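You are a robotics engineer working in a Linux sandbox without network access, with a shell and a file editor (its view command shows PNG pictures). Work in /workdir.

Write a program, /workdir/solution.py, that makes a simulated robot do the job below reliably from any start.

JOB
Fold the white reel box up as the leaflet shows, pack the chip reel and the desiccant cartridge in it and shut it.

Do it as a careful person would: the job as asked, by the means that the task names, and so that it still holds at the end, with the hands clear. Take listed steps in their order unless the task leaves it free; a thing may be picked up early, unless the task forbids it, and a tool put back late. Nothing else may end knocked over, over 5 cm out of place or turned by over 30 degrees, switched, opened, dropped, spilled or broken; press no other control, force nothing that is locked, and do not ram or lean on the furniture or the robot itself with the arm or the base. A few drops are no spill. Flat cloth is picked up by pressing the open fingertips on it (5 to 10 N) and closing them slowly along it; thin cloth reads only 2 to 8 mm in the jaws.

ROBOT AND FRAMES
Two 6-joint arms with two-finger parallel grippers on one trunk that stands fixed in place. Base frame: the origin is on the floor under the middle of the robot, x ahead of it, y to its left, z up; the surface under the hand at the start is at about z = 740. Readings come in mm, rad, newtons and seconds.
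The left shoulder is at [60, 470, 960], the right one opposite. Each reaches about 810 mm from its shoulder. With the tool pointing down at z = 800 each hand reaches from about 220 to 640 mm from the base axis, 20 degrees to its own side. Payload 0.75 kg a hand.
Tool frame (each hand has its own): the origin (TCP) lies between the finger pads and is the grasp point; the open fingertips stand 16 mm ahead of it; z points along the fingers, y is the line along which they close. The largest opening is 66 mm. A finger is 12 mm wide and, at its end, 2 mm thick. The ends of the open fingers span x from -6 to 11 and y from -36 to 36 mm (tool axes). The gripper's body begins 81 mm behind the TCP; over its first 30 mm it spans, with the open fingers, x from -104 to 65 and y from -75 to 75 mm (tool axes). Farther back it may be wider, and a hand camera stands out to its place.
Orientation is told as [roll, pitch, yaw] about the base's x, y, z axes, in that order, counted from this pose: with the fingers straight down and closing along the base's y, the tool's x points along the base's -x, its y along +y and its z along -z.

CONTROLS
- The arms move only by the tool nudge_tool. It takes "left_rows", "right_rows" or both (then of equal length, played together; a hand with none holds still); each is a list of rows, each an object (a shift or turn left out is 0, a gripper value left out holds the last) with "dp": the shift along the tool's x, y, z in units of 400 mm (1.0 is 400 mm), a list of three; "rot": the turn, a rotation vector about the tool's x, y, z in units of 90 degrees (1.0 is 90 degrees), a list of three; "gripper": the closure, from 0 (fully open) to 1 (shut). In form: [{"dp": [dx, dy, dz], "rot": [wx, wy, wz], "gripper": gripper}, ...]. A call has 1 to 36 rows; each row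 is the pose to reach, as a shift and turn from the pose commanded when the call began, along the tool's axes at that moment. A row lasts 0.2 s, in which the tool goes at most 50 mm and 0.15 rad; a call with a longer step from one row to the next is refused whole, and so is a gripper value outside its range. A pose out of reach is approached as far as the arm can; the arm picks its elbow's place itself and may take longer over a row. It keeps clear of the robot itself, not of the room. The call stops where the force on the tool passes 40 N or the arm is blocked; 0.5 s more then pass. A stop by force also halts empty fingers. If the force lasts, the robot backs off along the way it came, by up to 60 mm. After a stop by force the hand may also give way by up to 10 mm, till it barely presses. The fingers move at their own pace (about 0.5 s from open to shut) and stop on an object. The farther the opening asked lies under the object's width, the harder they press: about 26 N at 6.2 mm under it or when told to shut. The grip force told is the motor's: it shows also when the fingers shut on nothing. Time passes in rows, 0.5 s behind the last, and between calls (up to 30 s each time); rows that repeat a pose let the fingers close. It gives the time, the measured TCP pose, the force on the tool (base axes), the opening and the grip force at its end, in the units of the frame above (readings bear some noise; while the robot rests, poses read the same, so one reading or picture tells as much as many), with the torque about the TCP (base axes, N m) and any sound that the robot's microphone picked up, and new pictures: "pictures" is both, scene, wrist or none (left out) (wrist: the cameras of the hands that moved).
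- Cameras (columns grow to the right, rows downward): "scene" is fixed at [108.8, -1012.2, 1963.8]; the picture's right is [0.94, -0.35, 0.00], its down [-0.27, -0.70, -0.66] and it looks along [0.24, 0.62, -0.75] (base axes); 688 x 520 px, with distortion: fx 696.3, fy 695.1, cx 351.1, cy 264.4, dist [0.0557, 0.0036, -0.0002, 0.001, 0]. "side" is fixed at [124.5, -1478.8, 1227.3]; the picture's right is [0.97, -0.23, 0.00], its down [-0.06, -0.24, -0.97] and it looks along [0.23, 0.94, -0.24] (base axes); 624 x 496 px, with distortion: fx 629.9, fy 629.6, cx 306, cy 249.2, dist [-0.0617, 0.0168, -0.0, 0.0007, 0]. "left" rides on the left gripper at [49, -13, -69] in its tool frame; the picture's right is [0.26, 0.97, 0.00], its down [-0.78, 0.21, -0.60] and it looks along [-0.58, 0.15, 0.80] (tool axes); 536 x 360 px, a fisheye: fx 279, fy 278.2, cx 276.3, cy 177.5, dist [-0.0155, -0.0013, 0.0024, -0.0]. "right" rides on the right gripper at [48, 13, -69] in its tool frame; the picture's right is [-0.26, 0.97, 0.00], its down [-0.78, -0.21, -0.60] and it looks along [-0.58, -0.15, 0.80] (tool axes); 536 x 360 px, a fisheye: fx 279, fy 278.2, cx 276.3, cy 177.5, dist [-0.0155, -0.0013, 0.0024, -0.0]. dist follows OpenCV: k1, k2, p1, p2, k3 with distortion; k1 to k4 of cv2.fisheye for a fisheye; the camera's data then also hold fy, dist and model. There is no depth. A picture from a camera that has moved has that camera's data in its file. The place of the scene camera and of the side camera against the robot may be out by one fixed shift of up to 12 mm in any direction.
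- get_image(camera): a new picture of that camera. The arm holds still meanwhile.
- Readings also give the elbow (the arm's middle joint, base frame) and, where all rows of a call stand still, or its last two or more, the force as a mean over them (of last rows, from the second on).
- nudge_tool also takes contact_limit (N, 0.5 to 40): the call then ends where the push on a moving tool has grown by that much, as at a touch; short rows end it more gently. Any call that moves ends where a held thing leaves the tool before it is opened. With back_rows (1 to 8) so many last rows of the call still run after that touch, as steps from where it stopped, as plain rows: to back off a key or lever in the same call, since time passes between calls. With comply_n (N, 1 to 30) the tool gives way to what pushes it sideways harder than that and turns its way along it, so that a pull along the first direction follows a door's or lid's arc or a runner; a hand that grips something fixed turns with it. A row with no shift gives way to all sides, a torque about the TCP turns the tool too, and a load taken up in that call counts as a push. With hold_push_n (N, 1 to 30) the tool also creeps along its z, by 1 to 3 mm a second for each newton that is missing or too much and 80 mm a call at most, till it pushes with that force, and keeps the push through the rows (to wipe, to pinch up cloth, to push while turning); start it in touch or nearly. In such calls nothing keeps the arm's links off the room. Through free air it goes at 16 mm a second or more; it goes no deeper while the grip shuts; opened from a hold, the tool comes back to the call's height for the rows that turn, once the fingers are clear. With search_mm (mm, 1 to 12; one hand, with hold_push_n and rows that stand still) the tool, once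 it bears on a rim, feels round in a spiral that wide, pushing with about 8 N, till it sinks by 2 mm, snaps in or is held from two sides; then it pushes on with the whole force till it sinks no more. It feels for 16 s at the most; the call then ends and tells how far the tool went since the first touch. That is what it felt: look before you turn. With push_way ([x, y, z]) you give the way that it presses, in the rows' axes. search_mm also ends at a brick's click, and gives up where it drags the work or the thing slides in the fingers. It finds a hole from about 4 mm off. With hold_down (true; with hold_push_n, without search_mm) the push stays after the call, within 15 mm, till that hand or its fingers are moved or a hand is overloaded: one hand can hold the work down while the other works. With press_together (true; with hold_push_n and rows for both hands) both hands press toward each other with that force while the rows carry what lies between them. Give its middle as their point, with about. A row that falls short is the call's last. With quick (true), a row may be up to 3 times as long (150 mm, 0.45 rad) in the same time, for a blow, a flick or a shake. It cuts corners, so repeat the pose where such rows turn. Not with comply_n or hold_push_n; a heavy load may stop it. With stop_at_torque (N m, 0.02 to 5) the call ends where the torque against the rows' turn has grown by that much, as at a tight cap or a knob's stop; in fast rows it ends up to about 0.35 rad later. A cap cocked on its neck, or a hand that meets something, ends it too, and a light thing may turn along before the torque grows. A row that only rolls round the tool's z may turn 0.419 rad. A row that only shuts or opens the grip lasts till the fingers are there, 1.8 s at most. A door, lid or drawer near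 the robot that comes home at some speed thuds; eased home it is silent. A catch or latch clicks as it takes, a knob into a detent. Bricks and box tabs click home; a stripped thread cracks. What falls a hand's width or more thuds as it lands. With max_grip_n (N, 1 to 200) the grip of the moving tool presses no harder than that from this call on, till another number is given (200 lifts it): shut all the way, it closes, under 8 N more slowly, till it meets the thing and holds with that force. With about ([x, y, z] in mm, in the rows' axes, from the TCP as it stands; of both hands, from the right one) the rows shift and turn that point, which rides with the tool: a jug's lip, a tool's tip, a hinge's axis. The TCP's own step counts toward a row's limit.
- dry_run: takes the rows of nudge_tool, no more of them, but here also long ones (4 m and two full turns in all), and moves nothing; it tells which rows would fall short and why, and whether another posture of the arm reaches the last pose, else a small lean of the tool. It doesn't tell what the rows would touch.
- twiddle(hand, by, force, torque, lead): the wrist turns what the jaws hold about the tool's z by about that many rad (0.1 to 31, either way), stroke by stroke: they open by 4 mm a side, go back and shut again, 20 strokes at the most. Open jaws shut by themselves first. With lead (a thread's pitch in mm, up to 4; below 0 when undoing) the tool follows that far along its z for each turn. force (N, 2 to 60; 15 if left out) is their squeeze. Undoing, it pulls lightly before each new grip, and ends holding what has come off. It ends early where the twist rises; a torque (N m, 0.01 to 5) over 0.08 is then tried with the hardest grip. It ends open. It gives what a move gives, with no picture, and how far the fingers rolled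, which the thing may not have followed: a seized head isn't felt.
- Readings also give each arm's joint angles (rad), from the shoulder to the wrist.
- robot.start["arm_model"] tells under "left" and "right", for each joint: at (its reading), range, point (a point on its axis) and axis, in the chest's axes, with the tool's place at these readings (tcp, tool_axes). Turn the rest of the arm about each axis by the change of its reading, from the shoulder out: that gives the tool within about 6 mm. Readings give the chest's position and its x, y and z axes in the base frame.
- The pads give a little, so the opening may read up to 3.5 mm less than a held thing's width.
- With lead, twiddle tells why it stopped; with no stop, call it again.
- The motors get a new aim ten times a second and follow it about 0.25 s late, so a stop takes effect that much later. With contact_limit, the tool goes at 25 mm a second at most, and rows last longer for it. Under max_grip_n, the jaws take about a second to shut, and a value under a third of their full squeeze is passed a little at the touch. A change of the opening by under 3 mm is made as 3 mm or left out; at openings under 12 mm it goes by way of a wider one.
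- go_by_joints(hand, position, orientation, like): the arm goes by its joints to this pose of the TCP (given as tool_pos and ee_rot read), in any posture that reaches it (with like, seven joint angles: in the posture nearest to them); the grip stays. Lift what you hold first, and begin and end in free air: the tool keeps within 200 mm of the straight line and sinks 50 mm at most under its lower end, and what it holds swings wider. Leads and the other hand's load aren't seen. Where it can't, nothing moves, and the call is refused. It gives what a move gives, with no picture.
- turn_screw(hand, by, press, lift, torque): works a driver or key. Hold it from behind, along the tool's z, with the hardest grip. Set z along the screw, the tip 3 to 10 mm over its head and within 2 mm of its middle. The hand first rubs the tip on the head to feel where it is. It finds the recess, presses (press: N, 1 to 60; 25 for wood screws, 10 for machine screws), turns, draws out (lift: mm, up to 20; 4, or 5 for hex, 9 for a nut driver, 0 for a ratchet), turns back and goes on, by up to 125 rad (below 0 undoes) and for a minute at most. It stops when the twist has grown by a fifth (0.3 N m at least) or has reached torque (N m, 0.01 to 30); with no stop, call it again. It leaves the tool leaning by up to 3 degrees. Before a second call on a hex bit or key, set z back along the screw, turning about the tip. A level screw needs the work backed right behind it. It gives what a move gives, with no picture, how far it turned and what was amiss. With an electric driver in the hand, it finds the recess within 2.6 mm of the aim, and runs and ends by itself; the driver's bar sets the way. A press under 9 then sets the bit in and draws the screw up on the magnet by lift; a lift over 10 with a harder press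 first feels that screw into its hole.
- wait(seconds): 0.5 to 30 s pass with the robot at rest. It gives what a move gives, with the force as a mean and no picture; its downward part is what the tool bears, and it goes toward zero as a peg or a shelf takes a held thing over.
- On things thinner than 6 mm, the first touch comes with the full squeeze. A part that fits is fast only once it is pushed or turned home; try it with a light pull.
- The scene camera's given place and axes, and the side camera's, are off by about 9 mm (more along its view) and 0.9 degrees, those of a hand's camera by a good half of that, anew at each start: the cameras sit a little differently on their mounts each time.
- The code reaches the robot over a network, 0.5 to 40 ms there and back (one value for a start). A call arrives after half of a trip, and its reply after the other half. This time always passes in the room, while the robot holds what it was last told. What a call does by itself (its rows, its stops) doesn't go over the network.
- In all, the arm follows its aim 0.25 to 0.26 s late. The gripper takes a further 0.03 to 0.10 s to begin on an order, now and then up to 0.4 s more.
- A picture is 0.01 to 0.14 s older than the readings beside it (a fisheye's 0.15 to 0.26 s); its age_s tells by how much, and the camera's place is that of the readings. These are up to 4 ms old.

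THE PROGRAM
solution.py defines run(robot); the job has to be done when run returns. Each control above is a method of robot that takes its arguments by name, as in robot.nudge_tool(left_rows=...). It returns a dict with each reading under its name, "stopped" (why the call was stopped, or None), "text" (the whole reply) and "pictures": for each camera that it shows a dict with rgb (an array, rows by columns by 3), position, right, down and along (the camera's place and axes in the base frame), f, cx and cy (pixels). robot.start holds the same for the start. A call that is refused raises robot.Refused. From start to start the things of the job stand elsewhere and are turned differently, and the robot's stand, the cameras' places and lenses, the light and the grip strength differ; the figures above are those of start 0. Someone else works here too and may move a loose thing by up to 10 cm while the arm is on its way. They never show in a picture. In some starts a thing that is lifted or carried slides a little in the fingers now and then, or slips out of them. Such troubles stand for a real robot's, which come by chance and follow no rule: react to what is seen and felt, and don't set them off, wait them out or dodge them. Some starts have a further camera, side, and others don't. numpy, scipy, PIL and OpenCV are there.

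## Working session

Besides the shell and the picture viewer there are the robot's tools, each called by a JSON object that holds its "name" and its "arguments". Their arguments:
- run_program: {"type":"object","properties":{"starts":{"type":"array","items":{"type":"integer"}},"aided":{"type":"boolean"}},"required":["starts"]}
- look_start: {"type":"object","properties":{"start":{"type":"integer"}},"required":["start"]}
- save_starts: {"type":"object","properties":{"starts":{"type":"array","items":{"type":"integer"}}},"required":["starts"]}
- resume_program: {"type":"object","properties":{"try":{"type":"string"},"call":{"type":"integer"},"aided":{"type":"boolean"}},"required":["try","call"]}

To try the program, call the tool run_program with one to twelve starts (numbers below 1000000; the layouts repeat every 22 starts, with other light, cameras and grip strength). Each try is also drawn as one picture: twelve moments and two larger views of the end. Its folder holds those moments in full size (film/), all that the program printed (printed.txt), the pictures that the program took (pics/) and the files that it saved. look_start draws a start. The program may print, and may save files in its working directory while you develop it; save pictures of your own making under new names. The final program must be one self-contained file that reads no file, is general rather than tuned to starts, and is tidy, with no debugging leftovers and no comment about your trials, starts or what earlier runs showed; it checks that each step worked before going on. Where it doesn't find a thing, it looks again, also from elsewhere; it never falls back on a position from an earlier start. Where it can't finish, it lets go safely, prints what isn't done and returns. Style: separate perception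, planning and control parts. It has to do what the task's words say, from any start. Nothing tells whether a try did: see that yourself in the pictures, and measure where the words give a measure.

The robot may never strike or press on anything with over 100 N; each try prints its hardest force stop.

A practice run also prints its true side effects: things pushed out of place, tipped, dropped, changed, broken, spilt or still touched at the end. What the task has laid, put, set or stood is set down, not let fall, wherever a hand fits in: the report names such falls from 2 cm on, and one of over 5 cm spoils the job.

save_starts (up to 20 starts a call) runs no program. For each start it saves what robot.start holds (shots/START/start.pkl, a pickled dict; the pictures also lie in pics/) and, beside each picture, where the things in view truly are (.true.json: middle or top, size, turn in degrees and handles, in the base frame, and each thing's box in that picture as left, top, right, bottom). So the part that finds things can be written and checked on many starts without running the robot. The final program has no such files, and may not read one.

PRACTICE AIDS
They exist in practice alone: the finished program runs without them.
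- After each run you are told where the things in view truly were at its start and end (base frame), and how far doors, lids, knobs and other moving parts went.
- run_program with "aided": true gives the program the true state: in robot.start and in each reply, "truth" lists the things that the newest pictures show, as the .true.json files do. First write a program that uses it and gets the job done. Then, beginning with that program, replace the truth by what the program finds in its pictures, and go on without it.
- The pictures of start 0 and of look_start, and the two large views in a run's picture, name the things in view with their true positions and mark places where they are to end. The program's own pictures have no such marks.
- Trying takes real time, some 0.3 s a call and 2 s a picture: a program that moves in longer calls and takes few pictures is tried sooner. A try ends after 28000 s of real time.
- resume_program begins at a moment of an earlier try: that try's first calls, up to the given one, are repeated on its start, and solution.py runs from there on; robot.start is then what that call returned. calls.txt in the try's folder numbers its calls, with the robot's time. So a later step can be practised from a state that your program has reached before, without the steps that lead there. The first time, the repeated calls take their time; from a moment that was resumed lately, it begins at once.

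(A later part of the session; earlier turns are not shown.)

```bash
cd /workdir && wc -l src/*.py dev/*.py && cat src/g_job.py
```

```text
   335 src/a_geom.py
   439 src/b_vision.py
   104 src/c_find.py
   214 src/e_plan.py
   344 src/e_plan2.py
   381 src/e_plan3.py
   196 src/f_control.py
   517 src/g_job.py
    11 dev/curve.py
     9 dev/dragan.py
     8 dev/ed.py
    11 dev/f1.py
    14 dev/f2.py
    47 dev/fake.py
     1 dev/fake2.py
     9 dev/foldan.py
     1 dev/free.py
    35 dev/grid.py
    12 dev/jam.py
    28 dev/kfit.py
    13 dev/lg.py
    23 dev/lib.py
    18 dev/map13.py
     9 dev/ov.py
    18 dev/poses.py
    15 dev/replay.py
    10 dev/scan.py
    10 dev/sheet.py
    62 dev/shim.py
    19 dev/slow.py
     6 dev/stops.py
     3 dev/t1.py
     2 dev/t2.py
     1 dev/two.py
    76 dev/whole.py
     9 dev/why13.py
  3010 total

# ======================================================================================================
# Control: getting about, and looking
# ======================================================================================================

class Mover:
    """Both hands, and moves that keep clear of all that is known to be on the table."""

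    def __init__(self, robot):
        self.estimate = Estimate()
        self.rig, self.planner = Rig(robot, self.estimate), Planner(self.estimate)

    @property
    def box(self):
        return self.estimate.box()

    @property
    def things(self):
        return self.planner.things

    def room(self, hand, load=None):
        return self.planner.room(hand, self.box).beside(self.rig.balls(other(hand)), load)

    def go(self, hand, aim, load=None):
        """Take a clear way through the air."""
        room = self.room(hand, load)
        goal, margin = room.kinematics.joints(aim.tcp, aim.R)
        if margin < -.03:
            raise Unreachable(f'the {hand} hand cannot reach')
        self.rig.travel(hand, room.way(self.rig.arms[hand].q, goal, max(aim.gap, self.rig.aim(hand).gap)), aim)

    def withdraw(self, *hands):
        for hand in hands or HANDS:
            if np.linalg.norm(self.rig.aim(hand).tcp - rest_aim(hand).tcp) > 5:
                self.go(hand, rest_aim(hand))

    def lift_off(self, *hands, height=35.):
        for hand in hands:
            self.rig.let_up(hand)
        self.rig.move_both({hand: [self.rig.aim(hand).free().shifted(height * EZ)] for hand in hands})

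    def let_go(self):
        """Bring the hands clear from wherever a step was broken off."""
        low = {hand: self.rig.actual(hand).free().but(gap=min(self.rig.width(hand) + 25, OPEN), hold=2)
               for hand in HANDS if self.rig.actual(hand).point[2] < TABLE + 220}
        while low:
            ways = [(hand, [aim.shifted(length * unit(EZ - back * aim.R[:, 2]), pace=10) for length in (25, 60)])
                    for hand, aim in low.items() for back in (1, 0, 9)]
            hand, way = max(ways, key=lambda way: self.room(way[0]).ease(way[1]))
            self.rig.let_up(hand)
            with suppress(Failure):
                self.rig.move(hand, low.pop(hand), *way)
        self.withdraw()


class Observer(Mover):
    """Keeps the estimate of the box and the sites of the things up to date."""

    def views(self, shots):
        return [(self.estimate.camera(shot)[0], shot.tones) for shot in shots]

    def shot_from(self, hand, aim):
        self.go(hand, aim)
        return self.rig.shot(hand)

    def survey(self, shift=0.):
        """Pictures of the whole table."""
        shots = []
        for hand in HANDS:
            shots += [self.shot_from(hand, aim.shifted(shift * EX)) for aim in survey_aims(hand)]
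            self.withdraw(hand)
        return shots + [self.rig.shot('scene')]

    def find_box(self, nearby):
        """Look for the box, first near its last place if it has one; gives the pictures."""
        for shift in (0, 50, -40):
            shots = self.survey(shift)
            if locate_box(self.estimate, shots, self.views(shots), nearby and shift >= 0):
                return shots
        raise Failure('the box was not found')

    def find_things(self, names, shots):
        for name in names:
            for shift in (50, -40, None):
                site, shown = find_thing(self.views(shots), name, self.planner.blocks(name) + panel_blocks(self.box))
                if shown.sum() > .6:
                    self.things[name] = site
                    break
                if shift is None:
                    raise Failure(f'the {name} was not found')
                shots = shots + self.survey(shift)

    def get_bearings(self):
        """Find everything, and learn the arms' errors from close looks at the blank."""
        for hand in HANDS:
            self.rig.synchronise(hand, 20)
            self.rig.shot(hand)
        self.withdraw()
        shots = self.find_box(nearby=False)
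        self.find_things(('leaflet', 'reel'), shots)
        for hand in HANDS:
            for aim in self.planner.close_looks(self.box, hand):
                self.estimate.update(self.shot_from(hand, aim))
            self.withdraw(hand)
        self.find_things(('leaflet', 'reel', 'cartridge'), shots)
        self.planner.edge = find_table_edge(self.views(shots))
        return self.views(shots)

    def glance(self, hand):
        """Update the estimate from where a hand is; tells whether the box was seen."""
        return self.estimate.update(self.rig.shot(hand)) is not None

    def inspect(self, *names, cases=()):
        """Measure the place of the box and the angles of some panels, after choosing among some shapes; gives the pictures."""
        self.estimate.loosen_place(3, .02)
        for name, angle in self.box.angles.items():
            self.estimate.loosen_angle(name, 1.5 if abs(angle) > 4 else .5)
        shots, seen = [], False
        for hand, aim in self.planner.viewpoints(self.box, ('base', *names)[-1]):
            shots.append(self.shot_from(hand, aim))
            self.withdraw(hand)
            if cases and not seen:
                self.estimate.decide(shots[-1], cases)
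            seen = self.estimate.update(shots[-1], .6, 50) or seen
            if seen and all(self.estimate.angle_spread(name) < 2.5 for name in names):
                break
        return shots if seen else self.find_box(nearby=True)

    def seen_in_box(self, shape, spread):
        """Where (u, v) a thing lies in the open box, if it does."""
        for _ in range(2):
            views = self.views(self.inspect())
            site, shown = fit_site(views, shape, self.box.site, spread)
            if shown.max() > .3:
                return self.box.local(vec(*site[:2], TABLE))[:2]
        return None


# ======================================================================================================
# Control: skills
# ======================================================================================================

# What to expect of the hinges after some skills: angle and spread
CURLED = {'front': (48, 7), 'top': (26, 8), 'inner': (15, 8)}
TUCKED = {'front': (89.5, 1), 'top': (81, 1), 'inner': (98, 1), 'front ear+': (89.6, .5), 'front ear-': (89.6, .5), 'side+': (89.7, 1), 'side-': (89.7, 1)}
UNTUCKED = {'front': (52, 12), 'top': (50, 12), 'inner': (35, 15)}
AJAR = {'back': (90.3, .7), 'lid': (72, 3), 'back ear+': (90, .5), 'back ear-': (90, .5)}
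SHUT = {'back': (87.7, 1), 'lid': (94, 2), 'flap': (86, 1)}
SPRUNG = {'back': (68, 10), 'lid': (50, 12), 'flap': (50, 20)}


class Worker(Observer):
    """Each skill brings the box to where it can be done, does it, and tells the estimate what to expect."""

    def prepare(self, step):
        """Slide the box to where a step can be done, and plan it."""
        plan = self.planner.plan(self.box, step)
        for tried in range(4):
            site = self.planner.site_for(self.box, step) if plan.ease < Planner.FAIR - .07 * tried else None
            if site is None:
                break
            self.slide_box(site)
            plan = self.planner.plan(self.box, step)
        return plan

    def begin(self, step, here=False):
        """Bring both hands to their starts and pin the box; gives the plan and the rest of the working hand's path."""
        for tried in range(4):
            plan = self.planner.plan(self.box, step) if here else self.prepare(step)
            if plan.ease < -.15:
                raise Unreachable('the hands cannot reach the box')
            planned, helper = self.box, other(plan.hand)
            if plan.helper:
                self.go(helper, plan.helper(planned)[0][0])
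            self.go(plan.hand, plan.way.path(planned)[0][0].but(gap=OPEN))
            if (self.glance(plan.hand) or tried) and np.linalg.norm(self.box.origin - planned.origin) < 8:
                break
            self.withdraw(plan.hand, helper)
            self.inspect()
        else:
            raise Failure('the box does not keep still')
        if plan.way.pins:
            _, touch, (press,) = plan.helper(self.box)
            self.rig.move(helper, *touch)
            self.rig.push(helper, press.force, -EZ)
            self.estimate.loosen_place(2, .012)
            self.glance(plan.hand)
        (start,), *stages = plan.way.path(self.box)
        if start.gap < OPEN:
            self.rig.move(plan.hand, start.but(hold=1))
        return plan, stages

    def end(self, plan):
        if plan.way.pins:
            self.lift_off(other(plan.hand))
        self.withdraw(plan.hand, other(plan.hand))

    def follow(self, hand, stages):
        for stage in stages:
            self.rig.move(hand, *stage)

    def slide_box(self, site):
        """Move the box toward a site, as far as one hold allows."""
        box, walls = self.box, tuple(name for name in WALLS if self.box.angles[name] > 72)
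        for share in (1, .7, .45, .25):
            goal = box.site + share * (site - box.site)
            if walls and self.planner.plan(box, carry_step(walls, goal)).ease > .1:
                return self.carry(walls, goal)
            ease, paths = self.planner.drag(box, goal) if not walls or share < .5 else (-1, None)
            if ease > -.1:
                return self.drag(paths, goal)
        raise Unreachable('the box cannot be moved to where it is needed')

    def carry(self, walls, site):
        plan, stages = self.begin(carry_step(walls, site), here=True)
        self.rig.move(plan.hand, *sum(stages, []))
        self.estimate.expect_place(*site, 5, .04)
        self.estimate.loosen_angle(plan.way['name'], 2.5)
        self.end(plan)
        self.inspect()

    def drag(self, paths, site):
        """Slide the blank over the table with both hands."""
        strokes = {hand: np.linalg.norm(path[-1].point - path[0].point) + 1 for hand, path in paths.items()}
        for hand, path in paths.items():
            self.go(hand, path[0].free().shifted(35 * EZ))
        self.rig.move_both({hand: [path[0].free().shifted(6 * EZ), path[0].but(force=-3 * EZ, hold=1)] for hand, path in paths.items()})
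        self.estimate.expect_place(*site, 8, .04)
        self.rig.move_both({hand: [aim.but(pace=8 * strokes[hand] / max(strokes.values())) for aim in path] for hand, path in paths.items()})
        self.rig.move_both({hand: [path[-1].shifted(4 * unit(path[-1].point - paths[other(hand)][-1].point), force=NO_FORCE)]
                            for hand, path in paths.items()})
        self.lift_off(*HANDS)
        self.withdraw()
        self.inspect()

    def meet_edge(self, hand, edge):
        """Slide a fingertip along the table until it bears on an edge; gives how far that is from the plan."""
        way, table = unit(edge.force), self.rig.actual(hand).point[2]
        last, extra = self.rig.actual(hand).point, 0.
        for _ in range(6):
            self.rig.push(hand, edge.force + extra * way - (3 - extra / 2) * EZ, way)
            point = self.rig.actual(hand).point
            beyond, moved, last = (point - edge.point) @ way, (point - last) @ way, point
            if beyond > 6 or point[2] > table + 2.2:
                raise Failure('the fingertip went over the edge')
            if moved < .8:
                if beyond > -2 or extra > 3:
                    break
                extra += 2
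        return way * beyond + EZ * (point - edge.point)[2]

    def roll(self, name):
        plan, (approach, (edge,), *strokes) = self.begin(roll_step(name))
        self.rig.move(plan.hand, *approach)
        shift = self.meet_edge(plan.hand, edge)
        self.estimate.expect_angle(name, 8, 5)
        self.follow(plan.hand, ([aim.shifted(shift) for aim in stroke] for stroke in strokes))
        self.end(plan)

    def tilt(self, name):
        plan, stages = self.begin(tilt_step(name))
        self.estimate.loosen_angle(plan.way['name'], 3.5)
        self.estimate.expect_angle(name, 9, 5)
        self.follow(plan.hand, stages)
        self.end(plan)

    def fold(self, name, final, dwell=0):
        plan, (approach, *strokes, leave) = self.begin(fold_step(name, final))
        hand, crease = plan.hand, Crease.of(self.box, name, plan.way['along'])
        self.estimate.expect_angle(name, max(final - 58, self.box.angles[name]), 10)
        for ear in (ear for ear in HINGES if PANELS[ear][0] == name and final > 110):
            self.estimate.expect_angle(ear, self.box.angles[ear] - 15, 10)
        self.rig.move(hand, *approach, *strokes[0])
        with suppress(Stopped):
            for stroke in strokes[1:] + 3 * [[strokes[-1][-1].but(hold=1)]]:
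                if crease.angle(self.rig.actual(hand).point, 2) < final - 2:
                    self.rig.insist(hand, .75)
                    self.rig.move(hand, *stroke)
            if dwell:
                self.rig.wait(dwell)
        self.rig.let_up(hand)
        self.rig.move(hand, *leave)
        self.end(plan)

    def turn_ear(self, name, final):
        plan, (*strokes, leave) = self.begin(ear_step(name, final))
        self.estimate.expect_angle(name, 84, 10)
        self.estimate.loosen_angle(PANELS[name][0], 3)
        self.follow(plan.hand, strokes)
        self.rig.wait(8)
        self.rig.move(plan.hand, *leave)
        self.end(plan)

    def curl(self):
        plan, stages = self.begin(front_step(curl_path, -2))
        self.estimate.expect(CURLED)
        self.follow(plan.hand, stages)
        self.end(plan)

    def tuck(self):
        plan, (over, pinch, stroke, leave) = self.begin(front_step(tuck_path, 3))
        hand, helper, home = plan.hand, other(plan.hand), self.rig.clicks + 2
        self.outcomes = TUCKED, UNTUCKED
        self.rig.move(hand, *over)
        self.rig.push(helper, -8 * EZ, -EZ)
        self.rig.move(hand, *pinch)
        for force in (5, 8, 11):
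            if self.rig.clicks < home and self.rig.width(hand) > 11:
                self.rig.move(hand, pinch[-1].but(force=force * self.box.way(0, -1), hold=3))
        if self.rig.clicks < home:
            self.rig.move(hand, *stroke)
        self.rig.move(hand, self.rig.aim(hand).free().but(gap=30, hold=2), *leave)
        self.end(plan)

    def seat_tabs(self):
        plan, stages = self.begin(seat_step())
        self.outcomes = TUCKED, UNTUCKED
        self.follow(plan.hand, stages)
        self.end(plan)

    def raise_lid(self):
        plan, (*stages, leave) = self.begin(raise_step())
        self.estimate.expect({'back': (35, 8), 'lid': (10, 6), 'flap': (self.box.angles['flap'], 5)})
        self.follow(plan.hand, stages)
        self.rig.wait(10)
        self.rig.move(plan.hand, *leave)
        self.end(plan)

    def nudge_reel(self, heading, off, goal):
        plan, stages = self.begin(nudge_step(heading, off, goal))
        self.follow(plan.hand, stages)
        self.end(plan)

    def take(self, name):
        """Pick a thing up from the table; gives the hand that holds it."""
        for _ in range(6):
            plan = self.planner.take(self.box, name)
            if plan.ease < -.15:
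                raise Unreachable(f'the {name} is out of reach')
            hand, expected = plan.hand, self.things[name]
            views = self.views([self.shot_from(hand, plan.way.path(expected)[0][0])])
            site, shown = fit_site(views, SHAPES[name], expected, vec(6, 6, .1))
            if shown[0] < .3:
                self.withdraw(hand)
                self.find_things([name], self.survey())
                continue
            self.things[name] = site
            _, grip, lift = plan.way.path(site)
            self.follow(hand, (grip, lift))
            if self.holds(hand, name):
                del self.things[name]
                if name == 'reel':
                    self.things['holder'] = site
                return hand
            self.let_go()
            self.find_things([name], self.survey())
        raise Failure(f'the {name} could not be picked up')

    def holds(self, hand, name):
        return abs(self.rig.width(hand) - {'reel': REEL_WIDTH, 'cartridge': 2 * CARTRIDGE[1]}[name]) < 6

    def lay(self, hand, name, path):
        (above,), *stages = path
        self.go(hand, above, name)
        if not self.holds(hand, name):
            raise Failure(f'the {name} slipped out of the fingers')
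        self.follow(hand, stages)

    def close_lid(self):
        plan, (block, clear, *_) = self.begin(shut_step())
        front, rear = plan.hand, other(plan.hand)
        _, over, down, off = plan.helper(self.box)
        self.rig.move(front, *block)
        self.rig.move(rear, *over)
        self.rig.move(front, *clear)
        self.estimate.loosen_place(2, .015)
        self.estimate.expect(AJAR)
        self.glance(front)
        *_, push, draw, release, press, leave = plan.way.path(self.box)
        self.rig.move(front, *push)
        self.rig.move(rear, *down)
        self.follow(front, (draw, release))
        self.rig.shot(front)
        self.rig.move(front, *press)
        self.rig.move(rear, *off)
        self.rig.wait(15)
        self.rig.move(front, *leave)
        self.estimate.expect(SHUT)
        self.end(plan)


# ======================================================================================================
# The job
# ======================================================================================================

class Job(Worker):
    """The steps in the leaflet's order; each is measured, and repeated if it has not worked."""

    def achieve(self, what, done, attempt, panels, tries=5):
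        """An attempt may give the shapes among which the box is to be expected afterwards."""
        for tried in range(tries + 1):
            if done():
                return
            if tried == tries:
                raise Failure(f'{what} did not work')
            try:
                cases = attempt()
            except Failure as trouble:
                print(f'{what}: {trouble}')
                self.let_go()
                self.estimate.loosen_place(8, .05)
                cases = None
            self.inspect(*panels, cases=cases)

    def angle(self, name):
        return self.box.angles[name]

    def stand_up(self, name, least, final, dwell):
        """Bend a panel a little so that a fingertip fits under it, then fold it over so far that it springs back upright."""
        finals = [final]

        def attempt():
            if self.angle(name) < 5:
                return self.tilt(name) if max(map(self.angle, WALLS)) > 72 else self.roll(name)
            if self.angle(name) > least - 25:
                finals.append(min(finals[-1] + least + 2 - self.angle(name), 165))
            self.fold(name, finals[-1], dwell)

        self.achieve(f'folding {name}', lambda: self.angle(name) >= least, attempt, [name], 7)

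    def clear_space(self, views):
        """Put the cartridge aside if it lies where the blank needs to turn."""
        site = self.planner.parking(self.box, lambda points: bare_mat(views, points))
        if site is not None:
            hand = self.take('cartridge')
            self.lay(hand, 'cartridge', self.planner.set_down(self.box, hand, site))
            self.things['cartridge'] = site
            self.withdraw()

    def fold_sides(self):
        for name in self.planner.order_of_sides(self.box):
            self.stand_up(name, 83, 148, 18)

    def fold_ears(self):
        for name in (name for name in HINGES if 'ear' in name):
            finals = iter((140, 147, 153, 153, 153))
            self.achieve(f'folding {name}', lambda: self.angle(name) >= 76, lambda: self.turn_ear(name, next(finals)), [name])

    def fold_front(self):
        def attempt():
            if self.angle('front') < 5:
                return self.tilt('front')
            if self.angle('top') + self.angle('inner') < 25:
                return self.curl()
            for side in WALLS[:2]:
                if self.angle(side) < 88:
                    self.fold(side, 97)
            return None if self.tuck() else (TUCKED, UNTUCKED)

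        self.achieve('rolling the front wall in', lambda: self.angle('front') > 84 and self.angle('top') + self.angle('inner') > 165,
                     attempt, ['front', 'top', 'inner'], 8)

    def fold_lid(self):
        for name, least, final, dwell in (('wing+', 85.5, 149, 12), ('wing-', 85.5, 149, 12), ('flap', 52, 124, 0)):
            self.stand_up(name, least, final, dwell)
        self.achieve('raising the lid', lambda: self.angle('back') + self.angle('lid') > 30, self.raise_lid, ['back', 'lid'])

    def pack(self, name):
        step = lay_step(name, self.planner.take(self.box, name).hand)
        self.prepare(step)
        hand = self.take(name)
        self.lay(hand, name, self.planner.plan(self.box, replace(step, hands=(hand,))).way.path(self.box))
        self.withdraw()

    def pack_reel(self):
        """Lay the reel in, and centre it between the places where the wings will come down."""
        self.pack('reel')
        goal = vec(.37 * (max(self.angle('wing-'), 90) - max(self.angle('wing+'), 90)), 4)
        for _ in range(4):
            place = self.seen_in_box(SHAPES['lying reel'].raised(CARD), vec(10, 10, .01))
            if place is None:
                raise Failure('the reel does not lie in the box')
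            if abs(place - goal).max() < 5.5:
                return
            heading = max((45, 135, 225, 315), key=lambda heading: (place - goal) @ polar(1, heading))
            with suppress(Unreachable):
                self.nudge_reel(heading, place @ polar(1, heading), goal @ polar(1, heading))

    def pack_cartridge(self):
        self.pack('cartridge')
        if self.seen_in_box(SHAPES['cartridge'].raised(CARD + REEL_WIDTH), vec(12, 12, .9)) is None:
            raise Failure('the cartridge does not lie in the box')

    def shut(self):
        def attempt():
            self.close_lid()
            return SHUT, SPRUNG

        self.achieve('shutting the lid', lambda: self.angle('back') + self.angle('lid') > 174, attempt, ['lid'])

    def steps(self):
        return {'find the things': lambda: self.clear_space(self.get_bearings()), 'fold the sides up': self.fold_sides,
                'fold the ears in': self.fold_ears, 'roll the front wall in': self.fold_front, 'fold the lid': self.fold_lid,
                'pack the reel': self.pack_reel, 'pack the cartridge': self.pack_cartridge, 'shut the box': self.shut}


def run(robot):
    job = Job(robot)
    for done, step in enumerate(job.steps().values()):
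        try:
            step()
        except (Failure, robot.Refused) as trouble:
            print(f'Stopped, since {trouble}. Not done: {", ".join(list(job.steps())[done:])}.')
            with suppress(Failure, robot.Refused):
                job.let_go()
            return
    print('The box is folded, packed and shut.')
```

```bash
cd /workdir && cat src/e_plan2.py
```

```text
# ======================================================================================================
# Planning: the paths of the folds. A path is a list of stages, each a list of aims; it starts in free air.
# ======================================================================================================

NO_FORCE = np.zeros(3)


@dataclass
class Crease:
    """A place on the crease of a panel whose parent lies on the table."""
    hinge: np.ndarray
    out: np.ndarray
    length: float

    @classmethod
    def of(cls, box, name, along):
        _, point, out, outline = PANELS[name]
        point = vec(*point) + along * vec(*out)[::-1] ** 2
        return cls(box.at(*point, CARD / 2), box.way(*out), ((outline - point) @ out).max())

    def at(self, radius, degrees, behind=0.):
        """A point in the plane of the panel when it is folded so far, or some way behind that plane."""
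        return self.hinge + self.radial(degrees) * radius - self.normal(degrees) * behind

    def radial(self, degrees):
        c, s = polar(1, degrees)
        return self.out * c + EZ * s

    def normal(self, degrees):
        return self.radial(degrees + 90)

    def angle(self, point, behind=0.):
        """How far the panel is folded when a point lies some way behind it."""
        x, z = (point - self.hinge) @ self.out, (point - self.hinge)[2]
        return np.degrees(np.arctan2(z, x) % (2 * np.pi) + np.arcsin(min(behind / np.hypot(x, z), 1)))

    def hand(self, finger, lean, swing):
        """A pad facing the panel's edge, leaning under it and swung along it; also the finger's lower corner."""
        R = turn(np.cross(EZ, self.out), lean) @ turn(self.out, swing) @ hand_axes(-EZ, finger * self.out)
        corner = -1 if R[2, 0] > 0 else 1
        toe = np.degrees(np.arcsin(corner * R[:, 0] @ self.out)) + 5
        return turn(EZ, toe * np.sign(np.cross(self.out, corner * R[:, 0])[2])) @ R, fingertip(finger, corner=corner)


def crease_moment(degrees, rest=0.):
    """About what it takes to hold a long crease at an angle, in N mm."""
    return np.interp(degrees, (18, 60, 125, 165), (140, 200, 310, 520)) * np.clip((degrees - rest) / (18 + rest / 2), 0, 1)


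def roll_path(box, name, along, finger, swing, span, top, push, lean=12.):
    """Catch the edge of a side or the front with a pad and lift it, so that the blank bends at a crease some span away."""
    crease = Crease.of(box, name, along)
    if name == 'front':
        crease.length = FRONT_EDGE - WALL_V
    axis = Crease(crease.at(crease.length - span, 0), crease.out, span)
    edge = Aim(crease.at(crease.length, 0) - CARD / 2 * EZ, *crease.hand(finger, lean, swing), force=-push * crease.out, pace=4)
    beside = edge.shifted(5 * crease.out, force=NO_FORCE)

    def lifted(degrees, pace):
        force = axis.normal(degrees) * min(1, .4 + degrees / 30) * (.3 + 185 / span) - axis.radial(degrees) * (push + min(degrees / 10, 2))
        return edge.but(point=axis.at(axis.length - degrees / 14, degrees, CARD / 2), force=force, pace=pace)

    hover = beside.shifted(30 * EZ, pace=30)
    return [[hover], [beside.shifted(6 * EZ, pace=30), beside.but(force=-3 * EZ)], [edge],
            [lifted(1, 1.5), lifted(3, 3), *(lifted(a, 8) for a in np.linspace(8, top, 5))],
            [*(lifted(a, 14).but(force=-3 * crease.out) for a in np.linspace(top, 2, 5)[1:]), beside.shifted(8 * (crease.out + EZ), pace=8), hover]]


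def wall_grip(box, name, along, finger, swing):
    crease = Crease.of(box, name, along)
    R = turn(crease.out, swing) @ hand_axes(-EZ, finger * crease.out)
    return Aim(crease.at(crease.length - 15, 90) - 3.2 * crease.out * (name == 'front'), R, vec(TIP_X, 0, 2), 40, pace=20)


def tilt_path(box, name, along, finger, swing, pinned, top, share):
    """Take an upright wall and tip the box about the crease of a pinned panel; the hand turns by a share of that."""
    crease, (axis, centre) = Crease.of(box, name, along), box.hinges[pinned]
    grip = wall_grip(box, name, along, finger, swing)
    knee = crease.hinge if share == 1 else box.at(0, (WALL_V + LID_V) / 2, CARD / 2)

    def tipped(degrees):
        held = turn(axis, -degrees * share)
        return grip.but(point=centre + turn(axis, -degrees) @ (knee - centre) + held @ (grip.point - knee),
                        R=held @ grip.R, gap=0, pace=16)

    up = [tipped(a) for a in np.linspace(0, top, 5)]
    return [[grip.shifted(50 * EZ, gap=OPEN)], [grip, up[0].but(hold=3)], up[1:],
            [*up[-2::-1], grip.but(hold=2), grip.shifted(50 * EZ, gap=OPEN)]]


def fold_path(box, name, along, finger, swing, final, lean=12.):
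    """Put a pad under the raised edge of a panel, and push the panel up and over."""
    crease, rest = Crease.of(box, name, along), max(box.angles[name], 7.)
    (R, tip), slope, radius = crease.hand(finger, lean, swing), 85.5 - lean, crease.length - 11

    def pushed(degrees):
        moment = crease_moment(degrees, rest) * (1 if 'side' in name else .7)
        if degrees >= slope:
            return Aim(crease.at(radius, degrees, 2), R, tip, force=crease.normal(degrees) * moment / radius, pace=7)
        edge, down = crease.at(crease.length, degrees, CARD / 2), -crease.radial(slope)
        point = edge + down * min(np.interp(degrees, (10, 45), (9, 12)), (edge[2] - TABLE - 1) / -down[2])
        preload = 4 * np.cos(np.radians(degrees)) * crease.radial(degrees)
        return Aim(point, R, tip, force=crease.normal(degrees) * moment / crease.length - preload, pace=6)

    first = pushed(rest).but(pace=4)
    beside = first.shifted(10 * crease.out, force=NO_FORCE)
    hover = beside.shifted(EZ * (crease.at(crease.length, rest)[2] + 25 - beside.point[2]), pace=30)
    marks = [rest, *(a for a in (95, 120, 137) if rest + 10 < a < final - 6), final]
    strokes = [[pushed(a) for a in np.linspace(low, high, 2 + int((high - low) / 14))[1:]] for low, high in zip(marks, marks[1:])]
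    back = [pushed(a).but(force=NO_FORCE, pace=14) for a in np.linspace(final, np.clip(final - 80, 65, 75), 5)[1:]]
    return [[hover], [beside.shifted(6 * EZ, pace=30), beside, first], *strokes, [*back, back[-1].shifted(50 * EZ, pace=25)]]


def ear_path(box, name, heading, lean, finger, final):
    """Take an ear loosely between the fingers and twist it in. Twisting ahead of it, and sliding toward its crease,
    holds the side out, so that the ear's lower edge stays off the card."""
    side, (_, v), (_, out), outline = PANELS[name]
    along, u = box.R @ attitude(heading, lean)[:, 2], np.sign(outline[0][0]) * (SIDE_U + 46)

    def forked(degrees, lead, wall=86., gap=5 + lean / 4.5, pace=9):
        radius = np.interp(degrees, (45, 100, 135), (38, 29, 36))
        normal = box.folded({side: wall, name: degrees + lead}).frames[name][0][:, 2]
        point = box.folded({side: wall, name: degrees}).at(u, v + out * radius, CARD / 2, name)
        return Aim(point, hand_axes(along, finger * normal), vec(TIP_X, 0, 2), gap, pace=pace)

    rest = min(box.angles[name], 80)
    astride = forked(rest, 0, box.angles[side], 30, 20)
    arc = [forked(a, np.interp(a, (35, 80), (22, 6))) for a in np.linspace(rest + 3, final, 10)]
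    back = [forked(a, 0, 89, pace=14) for a in np.linspace(final, 80, 4)[1:]]
    return [[astride.shifted(40 * EZ)], [astride, forked(rest, 0).but(hold=2), *arc[:6]], arc[6:],
            [*back, back[-1].but(gap=30, hold=1), back[-1].shifted(40 * EZ, gap=30, pace=20)]]


def front_shape(box, wall, bend):
    """The front with its wall at an angle and its two upper creases bent by so much on average."""
    inner = np.interp(bend, (0, 15, 55, 90), (0, 12, 42, 88))
    return box.folded({'front': wall, 'top': 2 * bend - inner, 'inner': inner})


def curl_path(box, finger, swing, lean=12.):
    """Put a pad under the raised edge of the front, and raise it till the wall stands and its top bends."""
    out, edge = box.way(0, -1), box.at(0, -FRONT_EDGE, 0, 'inner')
    R, tip = Crease.of(box, 'front', 0).hand(finger, lean, swing)
    first = Aim(edge - min(edge[2] - TABLE - 3, 10) * EZ, R, tip, pace=5)
    beside = first.shifted(10 * out)

    def raised(wall, bend, under, force):
        return Aim(front_shape(box, wall, bend).at(0, -FRONT_EDGE, 1, 'inner') - under * EZ, R, tip, force=-force * out, pace=6)

    def curled(wall, bend, force):
        shape = front_shape(box, wall, bend)
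        return Aim(shape.at(0, -207, 0, 'inner'), R, tip, force=force * shape.frames['inner'][0][:, 2], pace=7)

    curl = [first.but(force=-3 * out), raised(20, 4, 10, 3), raised(33, 7, 11, 3), raised(46, 8, 12, 2.5),
            curled(66, 9, 2), curled(88, 10, 2.4), curled(91, 25, 4), curled(91, 38, 5)]
    back = [aim.but(force=NO_FORCE, pace=15) for aim in curl[-2:2:-1]]
    return [[beside.shifted(35 * EZ, pace=30)], [beside.but(pace=15), *curl], [*back, back[-1].shifted(60 * EZ, pace=25)]]


def tuck_path(box, finger, swing, lean=25.):
    """Push the inner wall over the ears, pinch the double wall low down so that the tabs scrape over the floor,
    then stroke the inner wall down with one finger till they drop into their slots."""
    inward, across = box.way(0, 1), box.way(1, 0)

    def pushed(wall, top, inner, radius, force, degrees=lean, pinch=True):
        shape = box.folded({'front': wall, 'top': top, 'inner': inner})
        point, normal = shape.at(0, -169.2 - radius, -1, 'inner'), shape.frames['inner'][0][:, 2]
        gap = (box.local(point)[1] + WALL_V + 4) / np.cos(np.radians(degrees)) - force * (normal @ -inward) / 4 if pinch else 40
        R = turn(across, degrees) @ turn(inward, swing) @ hand_axes(-EZ, finger * inward)
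        return Aim(point, R, fingertip(finger, gap), gap, force * (normal[2] * EZ if pinch else normal), 6)

    over = [pushed(*shape, pinch=False) for shape in ((50, 28, 12, 24, 1), (72, 34, 12, 20, 2.5), (88, 45, 16, 14, 8), (89, 68, 20, 12, 12), (89, 92, 22, 13, 14))]
    beside = over[0].shifted(-35 * inward, force=NO_FORCE, pace=20)
    pinch = [pushed(*shape) for shape in ((88, 92, 30, 20, 11), (88, 90, 42, 27, 9), (88, 90, 54, 30, 9, 20), (88, 90, 62, 32, 9, 14))]
    R = turn(inward, swing) @ hand_axes(-EZ, finger * inward)

    def astride(gap, height, **more):
        return Aim(box.at(0, -WALL_V - CARD / 2 + max(gap, 9.5) / 2, height), R, fingertip(), gap, pace=6, **more)

    def stroked(gap, height, out, down, hold):
        return Aim(box.at(0, -INNER_FACE, height), R, fingertip(finger, gap), gap, -out * inward - down * EZ, 6, hold)

    return [[beside.shifted(40 * EZ, pace=30)], [beside, *over, *pinch, astride(34, 24), astride(34, 7, hold=2), astride(22, 7, hold=2)],
            [astride(22, 7), astride(0, 7, hold=4)],
            [stroked(9, 10, 7, 0, 1), stroked(15, 10, 7, 0, 4), stroked(15, 8, 7, 4, 2), stroked(15, 6, 8, 7, 2), astride(30, 9, hold=3)],
            [astride(30, 90).but(pace=20)]]


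def seat_path(box, finger, lean):
    """Press on the top of the double wall with both fingertips, to drive its tabs home."""
    R = turn(box.way(1, 0), lean) @ hand_axes(-EZ, finger * box.way(1, 0))
    top = Aim(box.at(0, -INNER_FACE - 3, WALL + CARD), R, fingertip(), pace=4)
    return [[top.shifted(40 * EZ, pace=30)], [top.shifted(6 * EZ, pace=15), top.but(force=-14 * EZ, hold=3)], [top, top.shifted(40 * EZ, pace=20)]]


def raise_path(box, along, finger, swing):
    """Lift the lid by its flap, which leaves a gap under it; from there push it up with shut jaws till the back wall stands."""
    def hand(lean):
        closing = box.way(0, *polar(1, -lean))
        return turn(closing, swing) @ hand_axes(np.cross(closing, box.way(1, 0)), finger * closing)

    def held(back, gap=0, pull=2, hold=0):
        flap = box.angles['flap'] - back / 3
        shape = box.folded({'back': back, 'lid': back / 12, 'flap': flap})
        return Aim(shape.at(along, FLAP_V + 30, CARD / 2, 'flap'), hand(90 - flap - back), vec(TIP_X, 0, 2), gap,
                   pull * shape.frames['back'][0][:, 1], 20, hold)

    def lifted(back, lid, force=1., pace=14):
        shape, lean = box.folded({'back': back, 'lid': lid}), np.interp(back + lid, (5, 20, 124), (48, 60, 62))
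        point = shape.at(along, FLAP_V, 0, 'lid') - box.way(0, *polar(28, max(back + lid, 111 - lean)))
        point[2] = max(point[2], TABLE + 3)
        return Aim(point, hand(lean), gap=0, force=force * shape.frames['lid'][0][:, 2], pace=pace)

    astride, let_go, under = held(0, 30, 0), held(8, 34, 0, 2), lifted(4, 0, 0, 8)
    arc = [lifted(*step) for step in ((8, 1), (16, 3), (30, 6), (48, 9), (68, 11), (88, 13), (90, 24))]
    down = [lifted(*step, 0, 20) for step in ((80, 16), (55, 10), (28, 6))]
    return [[astride.shifted(-45 * astride.R[:, 2])], [astride, held(0, 0, 0, 3), held(8), held(22), held(35), held(48, hold=10)],
            [held(35), held(22), held(8, 0, 0), let_go, let_go.shifted(-45 * let_go.R[:, 2])],
            [under.shifted(box.way(0, 60, 50), pace=20), under.shifted(box.way(0, 35, 3), pace=20), under, *arc],
            [*down, down[-1].shifted(box.way(0, 70, 45), pace=25)]]


def shut_path(box, finger, swing):
    """Push the lid over close to its hinge, till it is ajar and the other finger stands behind the back wall."""
    def pushed(back, lid, radius, force):
        shape = box.folded({'back': back, 'lid': lid})
        closing = box.way(0, *polar(1, np.interp(back + lid, (50, 110, 120, 162), (105, 116, 124, 154))))
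        R = turn(closing, swing) @ hand_axes(np.cross(box.way(1, 0), closing), finger * closing)
        return Aim(shape.at(0, LID_V + radius, -1, 'lid'), R, fingertip(finger), force=force * shape.frames['lid'][0][:, 2], pace=9)

    back, lid = box.angles['back'], box.angles['lid']
    behind = pushed(back, lid, 165, 0).shifted(box.way(0, 70, 20), pace=25)
    arc = [pushed(*step) for step in ((back, lid, 165, 0), (65, lid + 2, 130, 1), (88, lid + 6, 80, 2), (90, 34, 56, 2.5),
                                      (90, 48, 56, 2.5), (90, 60, 57, 2.5), (90, 72, 61, 2))]
    down = arc[-1].shifted(box.way(0, -2, -13), force=box.way(0, -1, -6), pace=3, hold=1)
    return [[behind], arc, [down], [arc[-1].free().shifted(box.way(0, 15, 50))]]


def flap_path(box, lean):
    """Keep the box from sliding while the lid comes over; push the flap in and draw it down behind the front wall; press the lid home."""
    def at(v, z, lean=lean, push=0, down=0, pace=20, hold=0):
        return Aim(box.at(0, v, z), box.R @ attitude(90, lean), fingertip(corner=-1), 50, box.way(0, push, -down), pace, hold)

    def pushed(flap):
        point = box.local(box.folded({'back': back, 'lid': lid, 'flap': flap}).at(0, FLAP_V + 31, 0, 'flap'))
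        return at(*point[1:], push=(flap - rest) / 7, pace=3)

    (back, lid), rest = (box.angles['back'], box.angles['lid']) if box.angles['lid'] > 60 else (90, 72), box.angles['flap']
    first, home = pushed(rest), at(-75, WALL + 2).but(tip=fingertip(corner=1), force=-6 * EZ, pace=5, hold=2)
    return [[at(-140, 60, 42)], [at(-123, 36, 42), at(-WALL_V - 3, 36, 42, pace=4, hold=1)], [at(-155, 38, 42), at(-165, 95).but(gap=OPEN, hold=2)],
            [first.shifted(box.way(0, -14, 2), pace=15), first, *map(pushed, np.linspace(rest, 100, 5)[1:])],
            [at(-96, 57, push=6.5, down=2, pace=3, hold=1)],
            [at(-104, 58, push=2, down=2, pace=2), at(-125, 63, pace=8), at(-165, 95).but(gap=OPEN, hold=2)],
            [at(-150, 125), home.free().shifted(65 * EZ), home.shifted(35 * EZ, force=-2 * EZ, pace=15), home], [home.free().shifted(50 * EZ, pace=10)]]


def carry_path(box, name, along, finger, swing, site):
    """Take an upright wall and slide the box to another site."""
    grips = [wall_grip(box.placed(*between), name, along, finger, swing) for between in np.linspace(box.site, site, 7)]
    return [[grips[0].shifted(50 * EZ, gap=OPEN)], [grips[0], grips[0].but(gap=0, hold=3)],
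            [*(grip.shifted(2 * EZ, gap=0, pace=16) for grip in grips), grips[-1].but(gap=0, hold=1)],
            [grips[-1].but(hold=2), grips[-1].shifted(50 * EZ, gap=OPEN)]]


def pressing_tip(R, gap):
    """The point of the hand that presses on the table, and the opening: both fingertips if they are level, else the lower one."""
    level = abs(R[..., 2, 1]) < .05
    tip = fingertip() + np.where(level[..., None], -np.sign(R[..., 2, :1]) * TIP_HALF_WIDTH * EX, -np.sign(R[..., 2, 1:2]) * (OPEN + 3) / 2 * EY)
    return tip, np.where(level, gap, OPEN)


def press_aim(point, R, force, gap):
    """A single fingertip presses more lightly."""
    tip, gap = pressing_tip(R, gap)
    return Aim(point, R, tip, float(gap), force * (min(1, 7 / -force[2]) if tip[1] else 1), 4)


def pin_path(box, spot, R, force, gap):
    press = press_aim(box.at(*spot, CARD), R, box.way(*force), gap)
    return [[press.free().shifted(35 * EZ)], [press.free().shifted(6 * EZ), press.but(force=-5 * EZ, hold=1)], [press]]


def drag_path(track, R):
    """Slide a fingertip lightly over the table."""
    ahead = np.gradient(track, axis=0)
    return [press_aim(point, R, 2 * way / max(np.linalg.norm(way), 4) - 3 * EZ, 0) for point, way in zip(track, ahead)]


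def take_reel_path(site, slant, finger):
    """Grip the standing reel by its rim, some degrees from the top, and lift it out of its holder."""
    normal = about_z(site[2]) @ EY
    outward = turn(normal, slant) @ EZ
    grip = Aim(vec(*site[:2], REEL_HEIGHT) + (REEL_RADIUS - BITE) * outward, hand_axes(-outward, finger * normal), pace=15)
    return [[grip.shifted(75 * outward, pace=30)], [grip, grip.but(gap=0, hold=4)],
            [grip.shifted(12 * EZ, gap=0, pace=6), grip.shifted(75 * EZ, gap=0)]]


def lay_reel_path(box, heading, finger):
    """From over a corner, stand the reel's far edge on the floor, and let its near edge down on the lower finger."""
    ahead = box.way(*polar(1, heading))

    def hand(lean):
        along = np.sin(np.radians(lean)) * ahead - np.cos(np.radians(lean)) * EZ
        return hand_axes(along, -finger * (EZ + ahead))

    def lowered(foot, slope, lean, gap, depth=BITE, pace=10):
        run, rise = polar(2 * REEL_RADIUS, slope)
        return Aim(box.at(0, 2, CARD + rise) + (foot - run) * ahead, hand(lean), fingertip(finger, gap) - depth * EZ, gap, pace=pace)

    standing = lowered(76, 40, 50, REEL_WIDTH).but(gap=0)
    arc = [lowered(*step) for step in ((77, 37, 50, 26), (79, 33, 48, 34), (81, 29, 45, 44), (83, 25, 41, 55), (86, 21, 36, OPEN), (89, 14, 30, OPEN))]
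    last = lowered(89, 6, 24, OPEN, 0, 3).shifted(-5 * ahead, hold=1)
    return [[standing.shifted(95 * EZ - 12 * ahead, pace=30)], [standing.shifted(25 * EZ - 4 * ahead, pace=15), standing.but(pace=5, hold=1)],
            arc, [last], [last.shifted(30 * EZ, pace=10), last.shifted(90 * EZ, pace=30)]]


def nudge_reel_path(box, heading, finger, off, goal):
    """From a corner of the box, push the lying reel from so far off the middle (toward that corner) to a goal."""
    out = box.way(*polar(1, heading))
    R = hand_axes(.25 * out - EZ, finger * np.cross(EZ, out))
    start, end = (Aim(box.at(0, 0, CARD + 9) + (REEL_RADIUS + 10 + extra) * out, R, gap=0, pace=4) for extra in (min(off + 5, 16), goal))
    return [[start.shifted(70 * EZ, pace=30)], [start.but(pace=12), end.but(force=-1.5 * out, hold=2)],
            [end.shifted(4 * out), end.shifted(70 * EZ, pace=20)]]


def cartridge_grip(centre, R, finger, lean):
    """The jaws across the width of the desiccant cartridge."""
    return Aim(centre - 2 * EZ, turn(R[:, 1], lean) @ hand_axes(-EZ, finger * R[:, 1]), fingertip() - 2 * EZ, pace=15)


def take_cartridge_path(site, finger, lean):
    grip = cartridge_grip(vec(*site[:2], TABLE + CARTRIDGE[2]), about_z(site[2]), finger, lean)
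    return [[grip.shifted(70 * EZ, pace=30)], [grip, grip.but(gap=0, hold=4)], [grip.shifted(10 * EZ, gap=0, pace=6), grip.shifted(70 * EZ, gap=0)]]


def put_cartridge_path(place, R, finger, lean):
    grip = cartridge_grip(place + CARTRIDGE[2] * EZ, R, finger, lean).but(gap=0)
    return [[grip.shifted(90 * EZ, pace=30)], [grip.shifted(12 * EZ), grip.but(force=-2 * EZ, pace=4, hold=1)],
            [grip.but(gap=OPEN, hold=3), grip.shifted(90 * EZ, gap=OPEN, pace=20, hold=1)]]


def lay_cartridge_path(box, heading, finger, lean):
    return put_cartridge_path(box.at(0, 0, CARD + REEL_WIDTH), box.R @ turn(EZ, heading), finger, lean)
```

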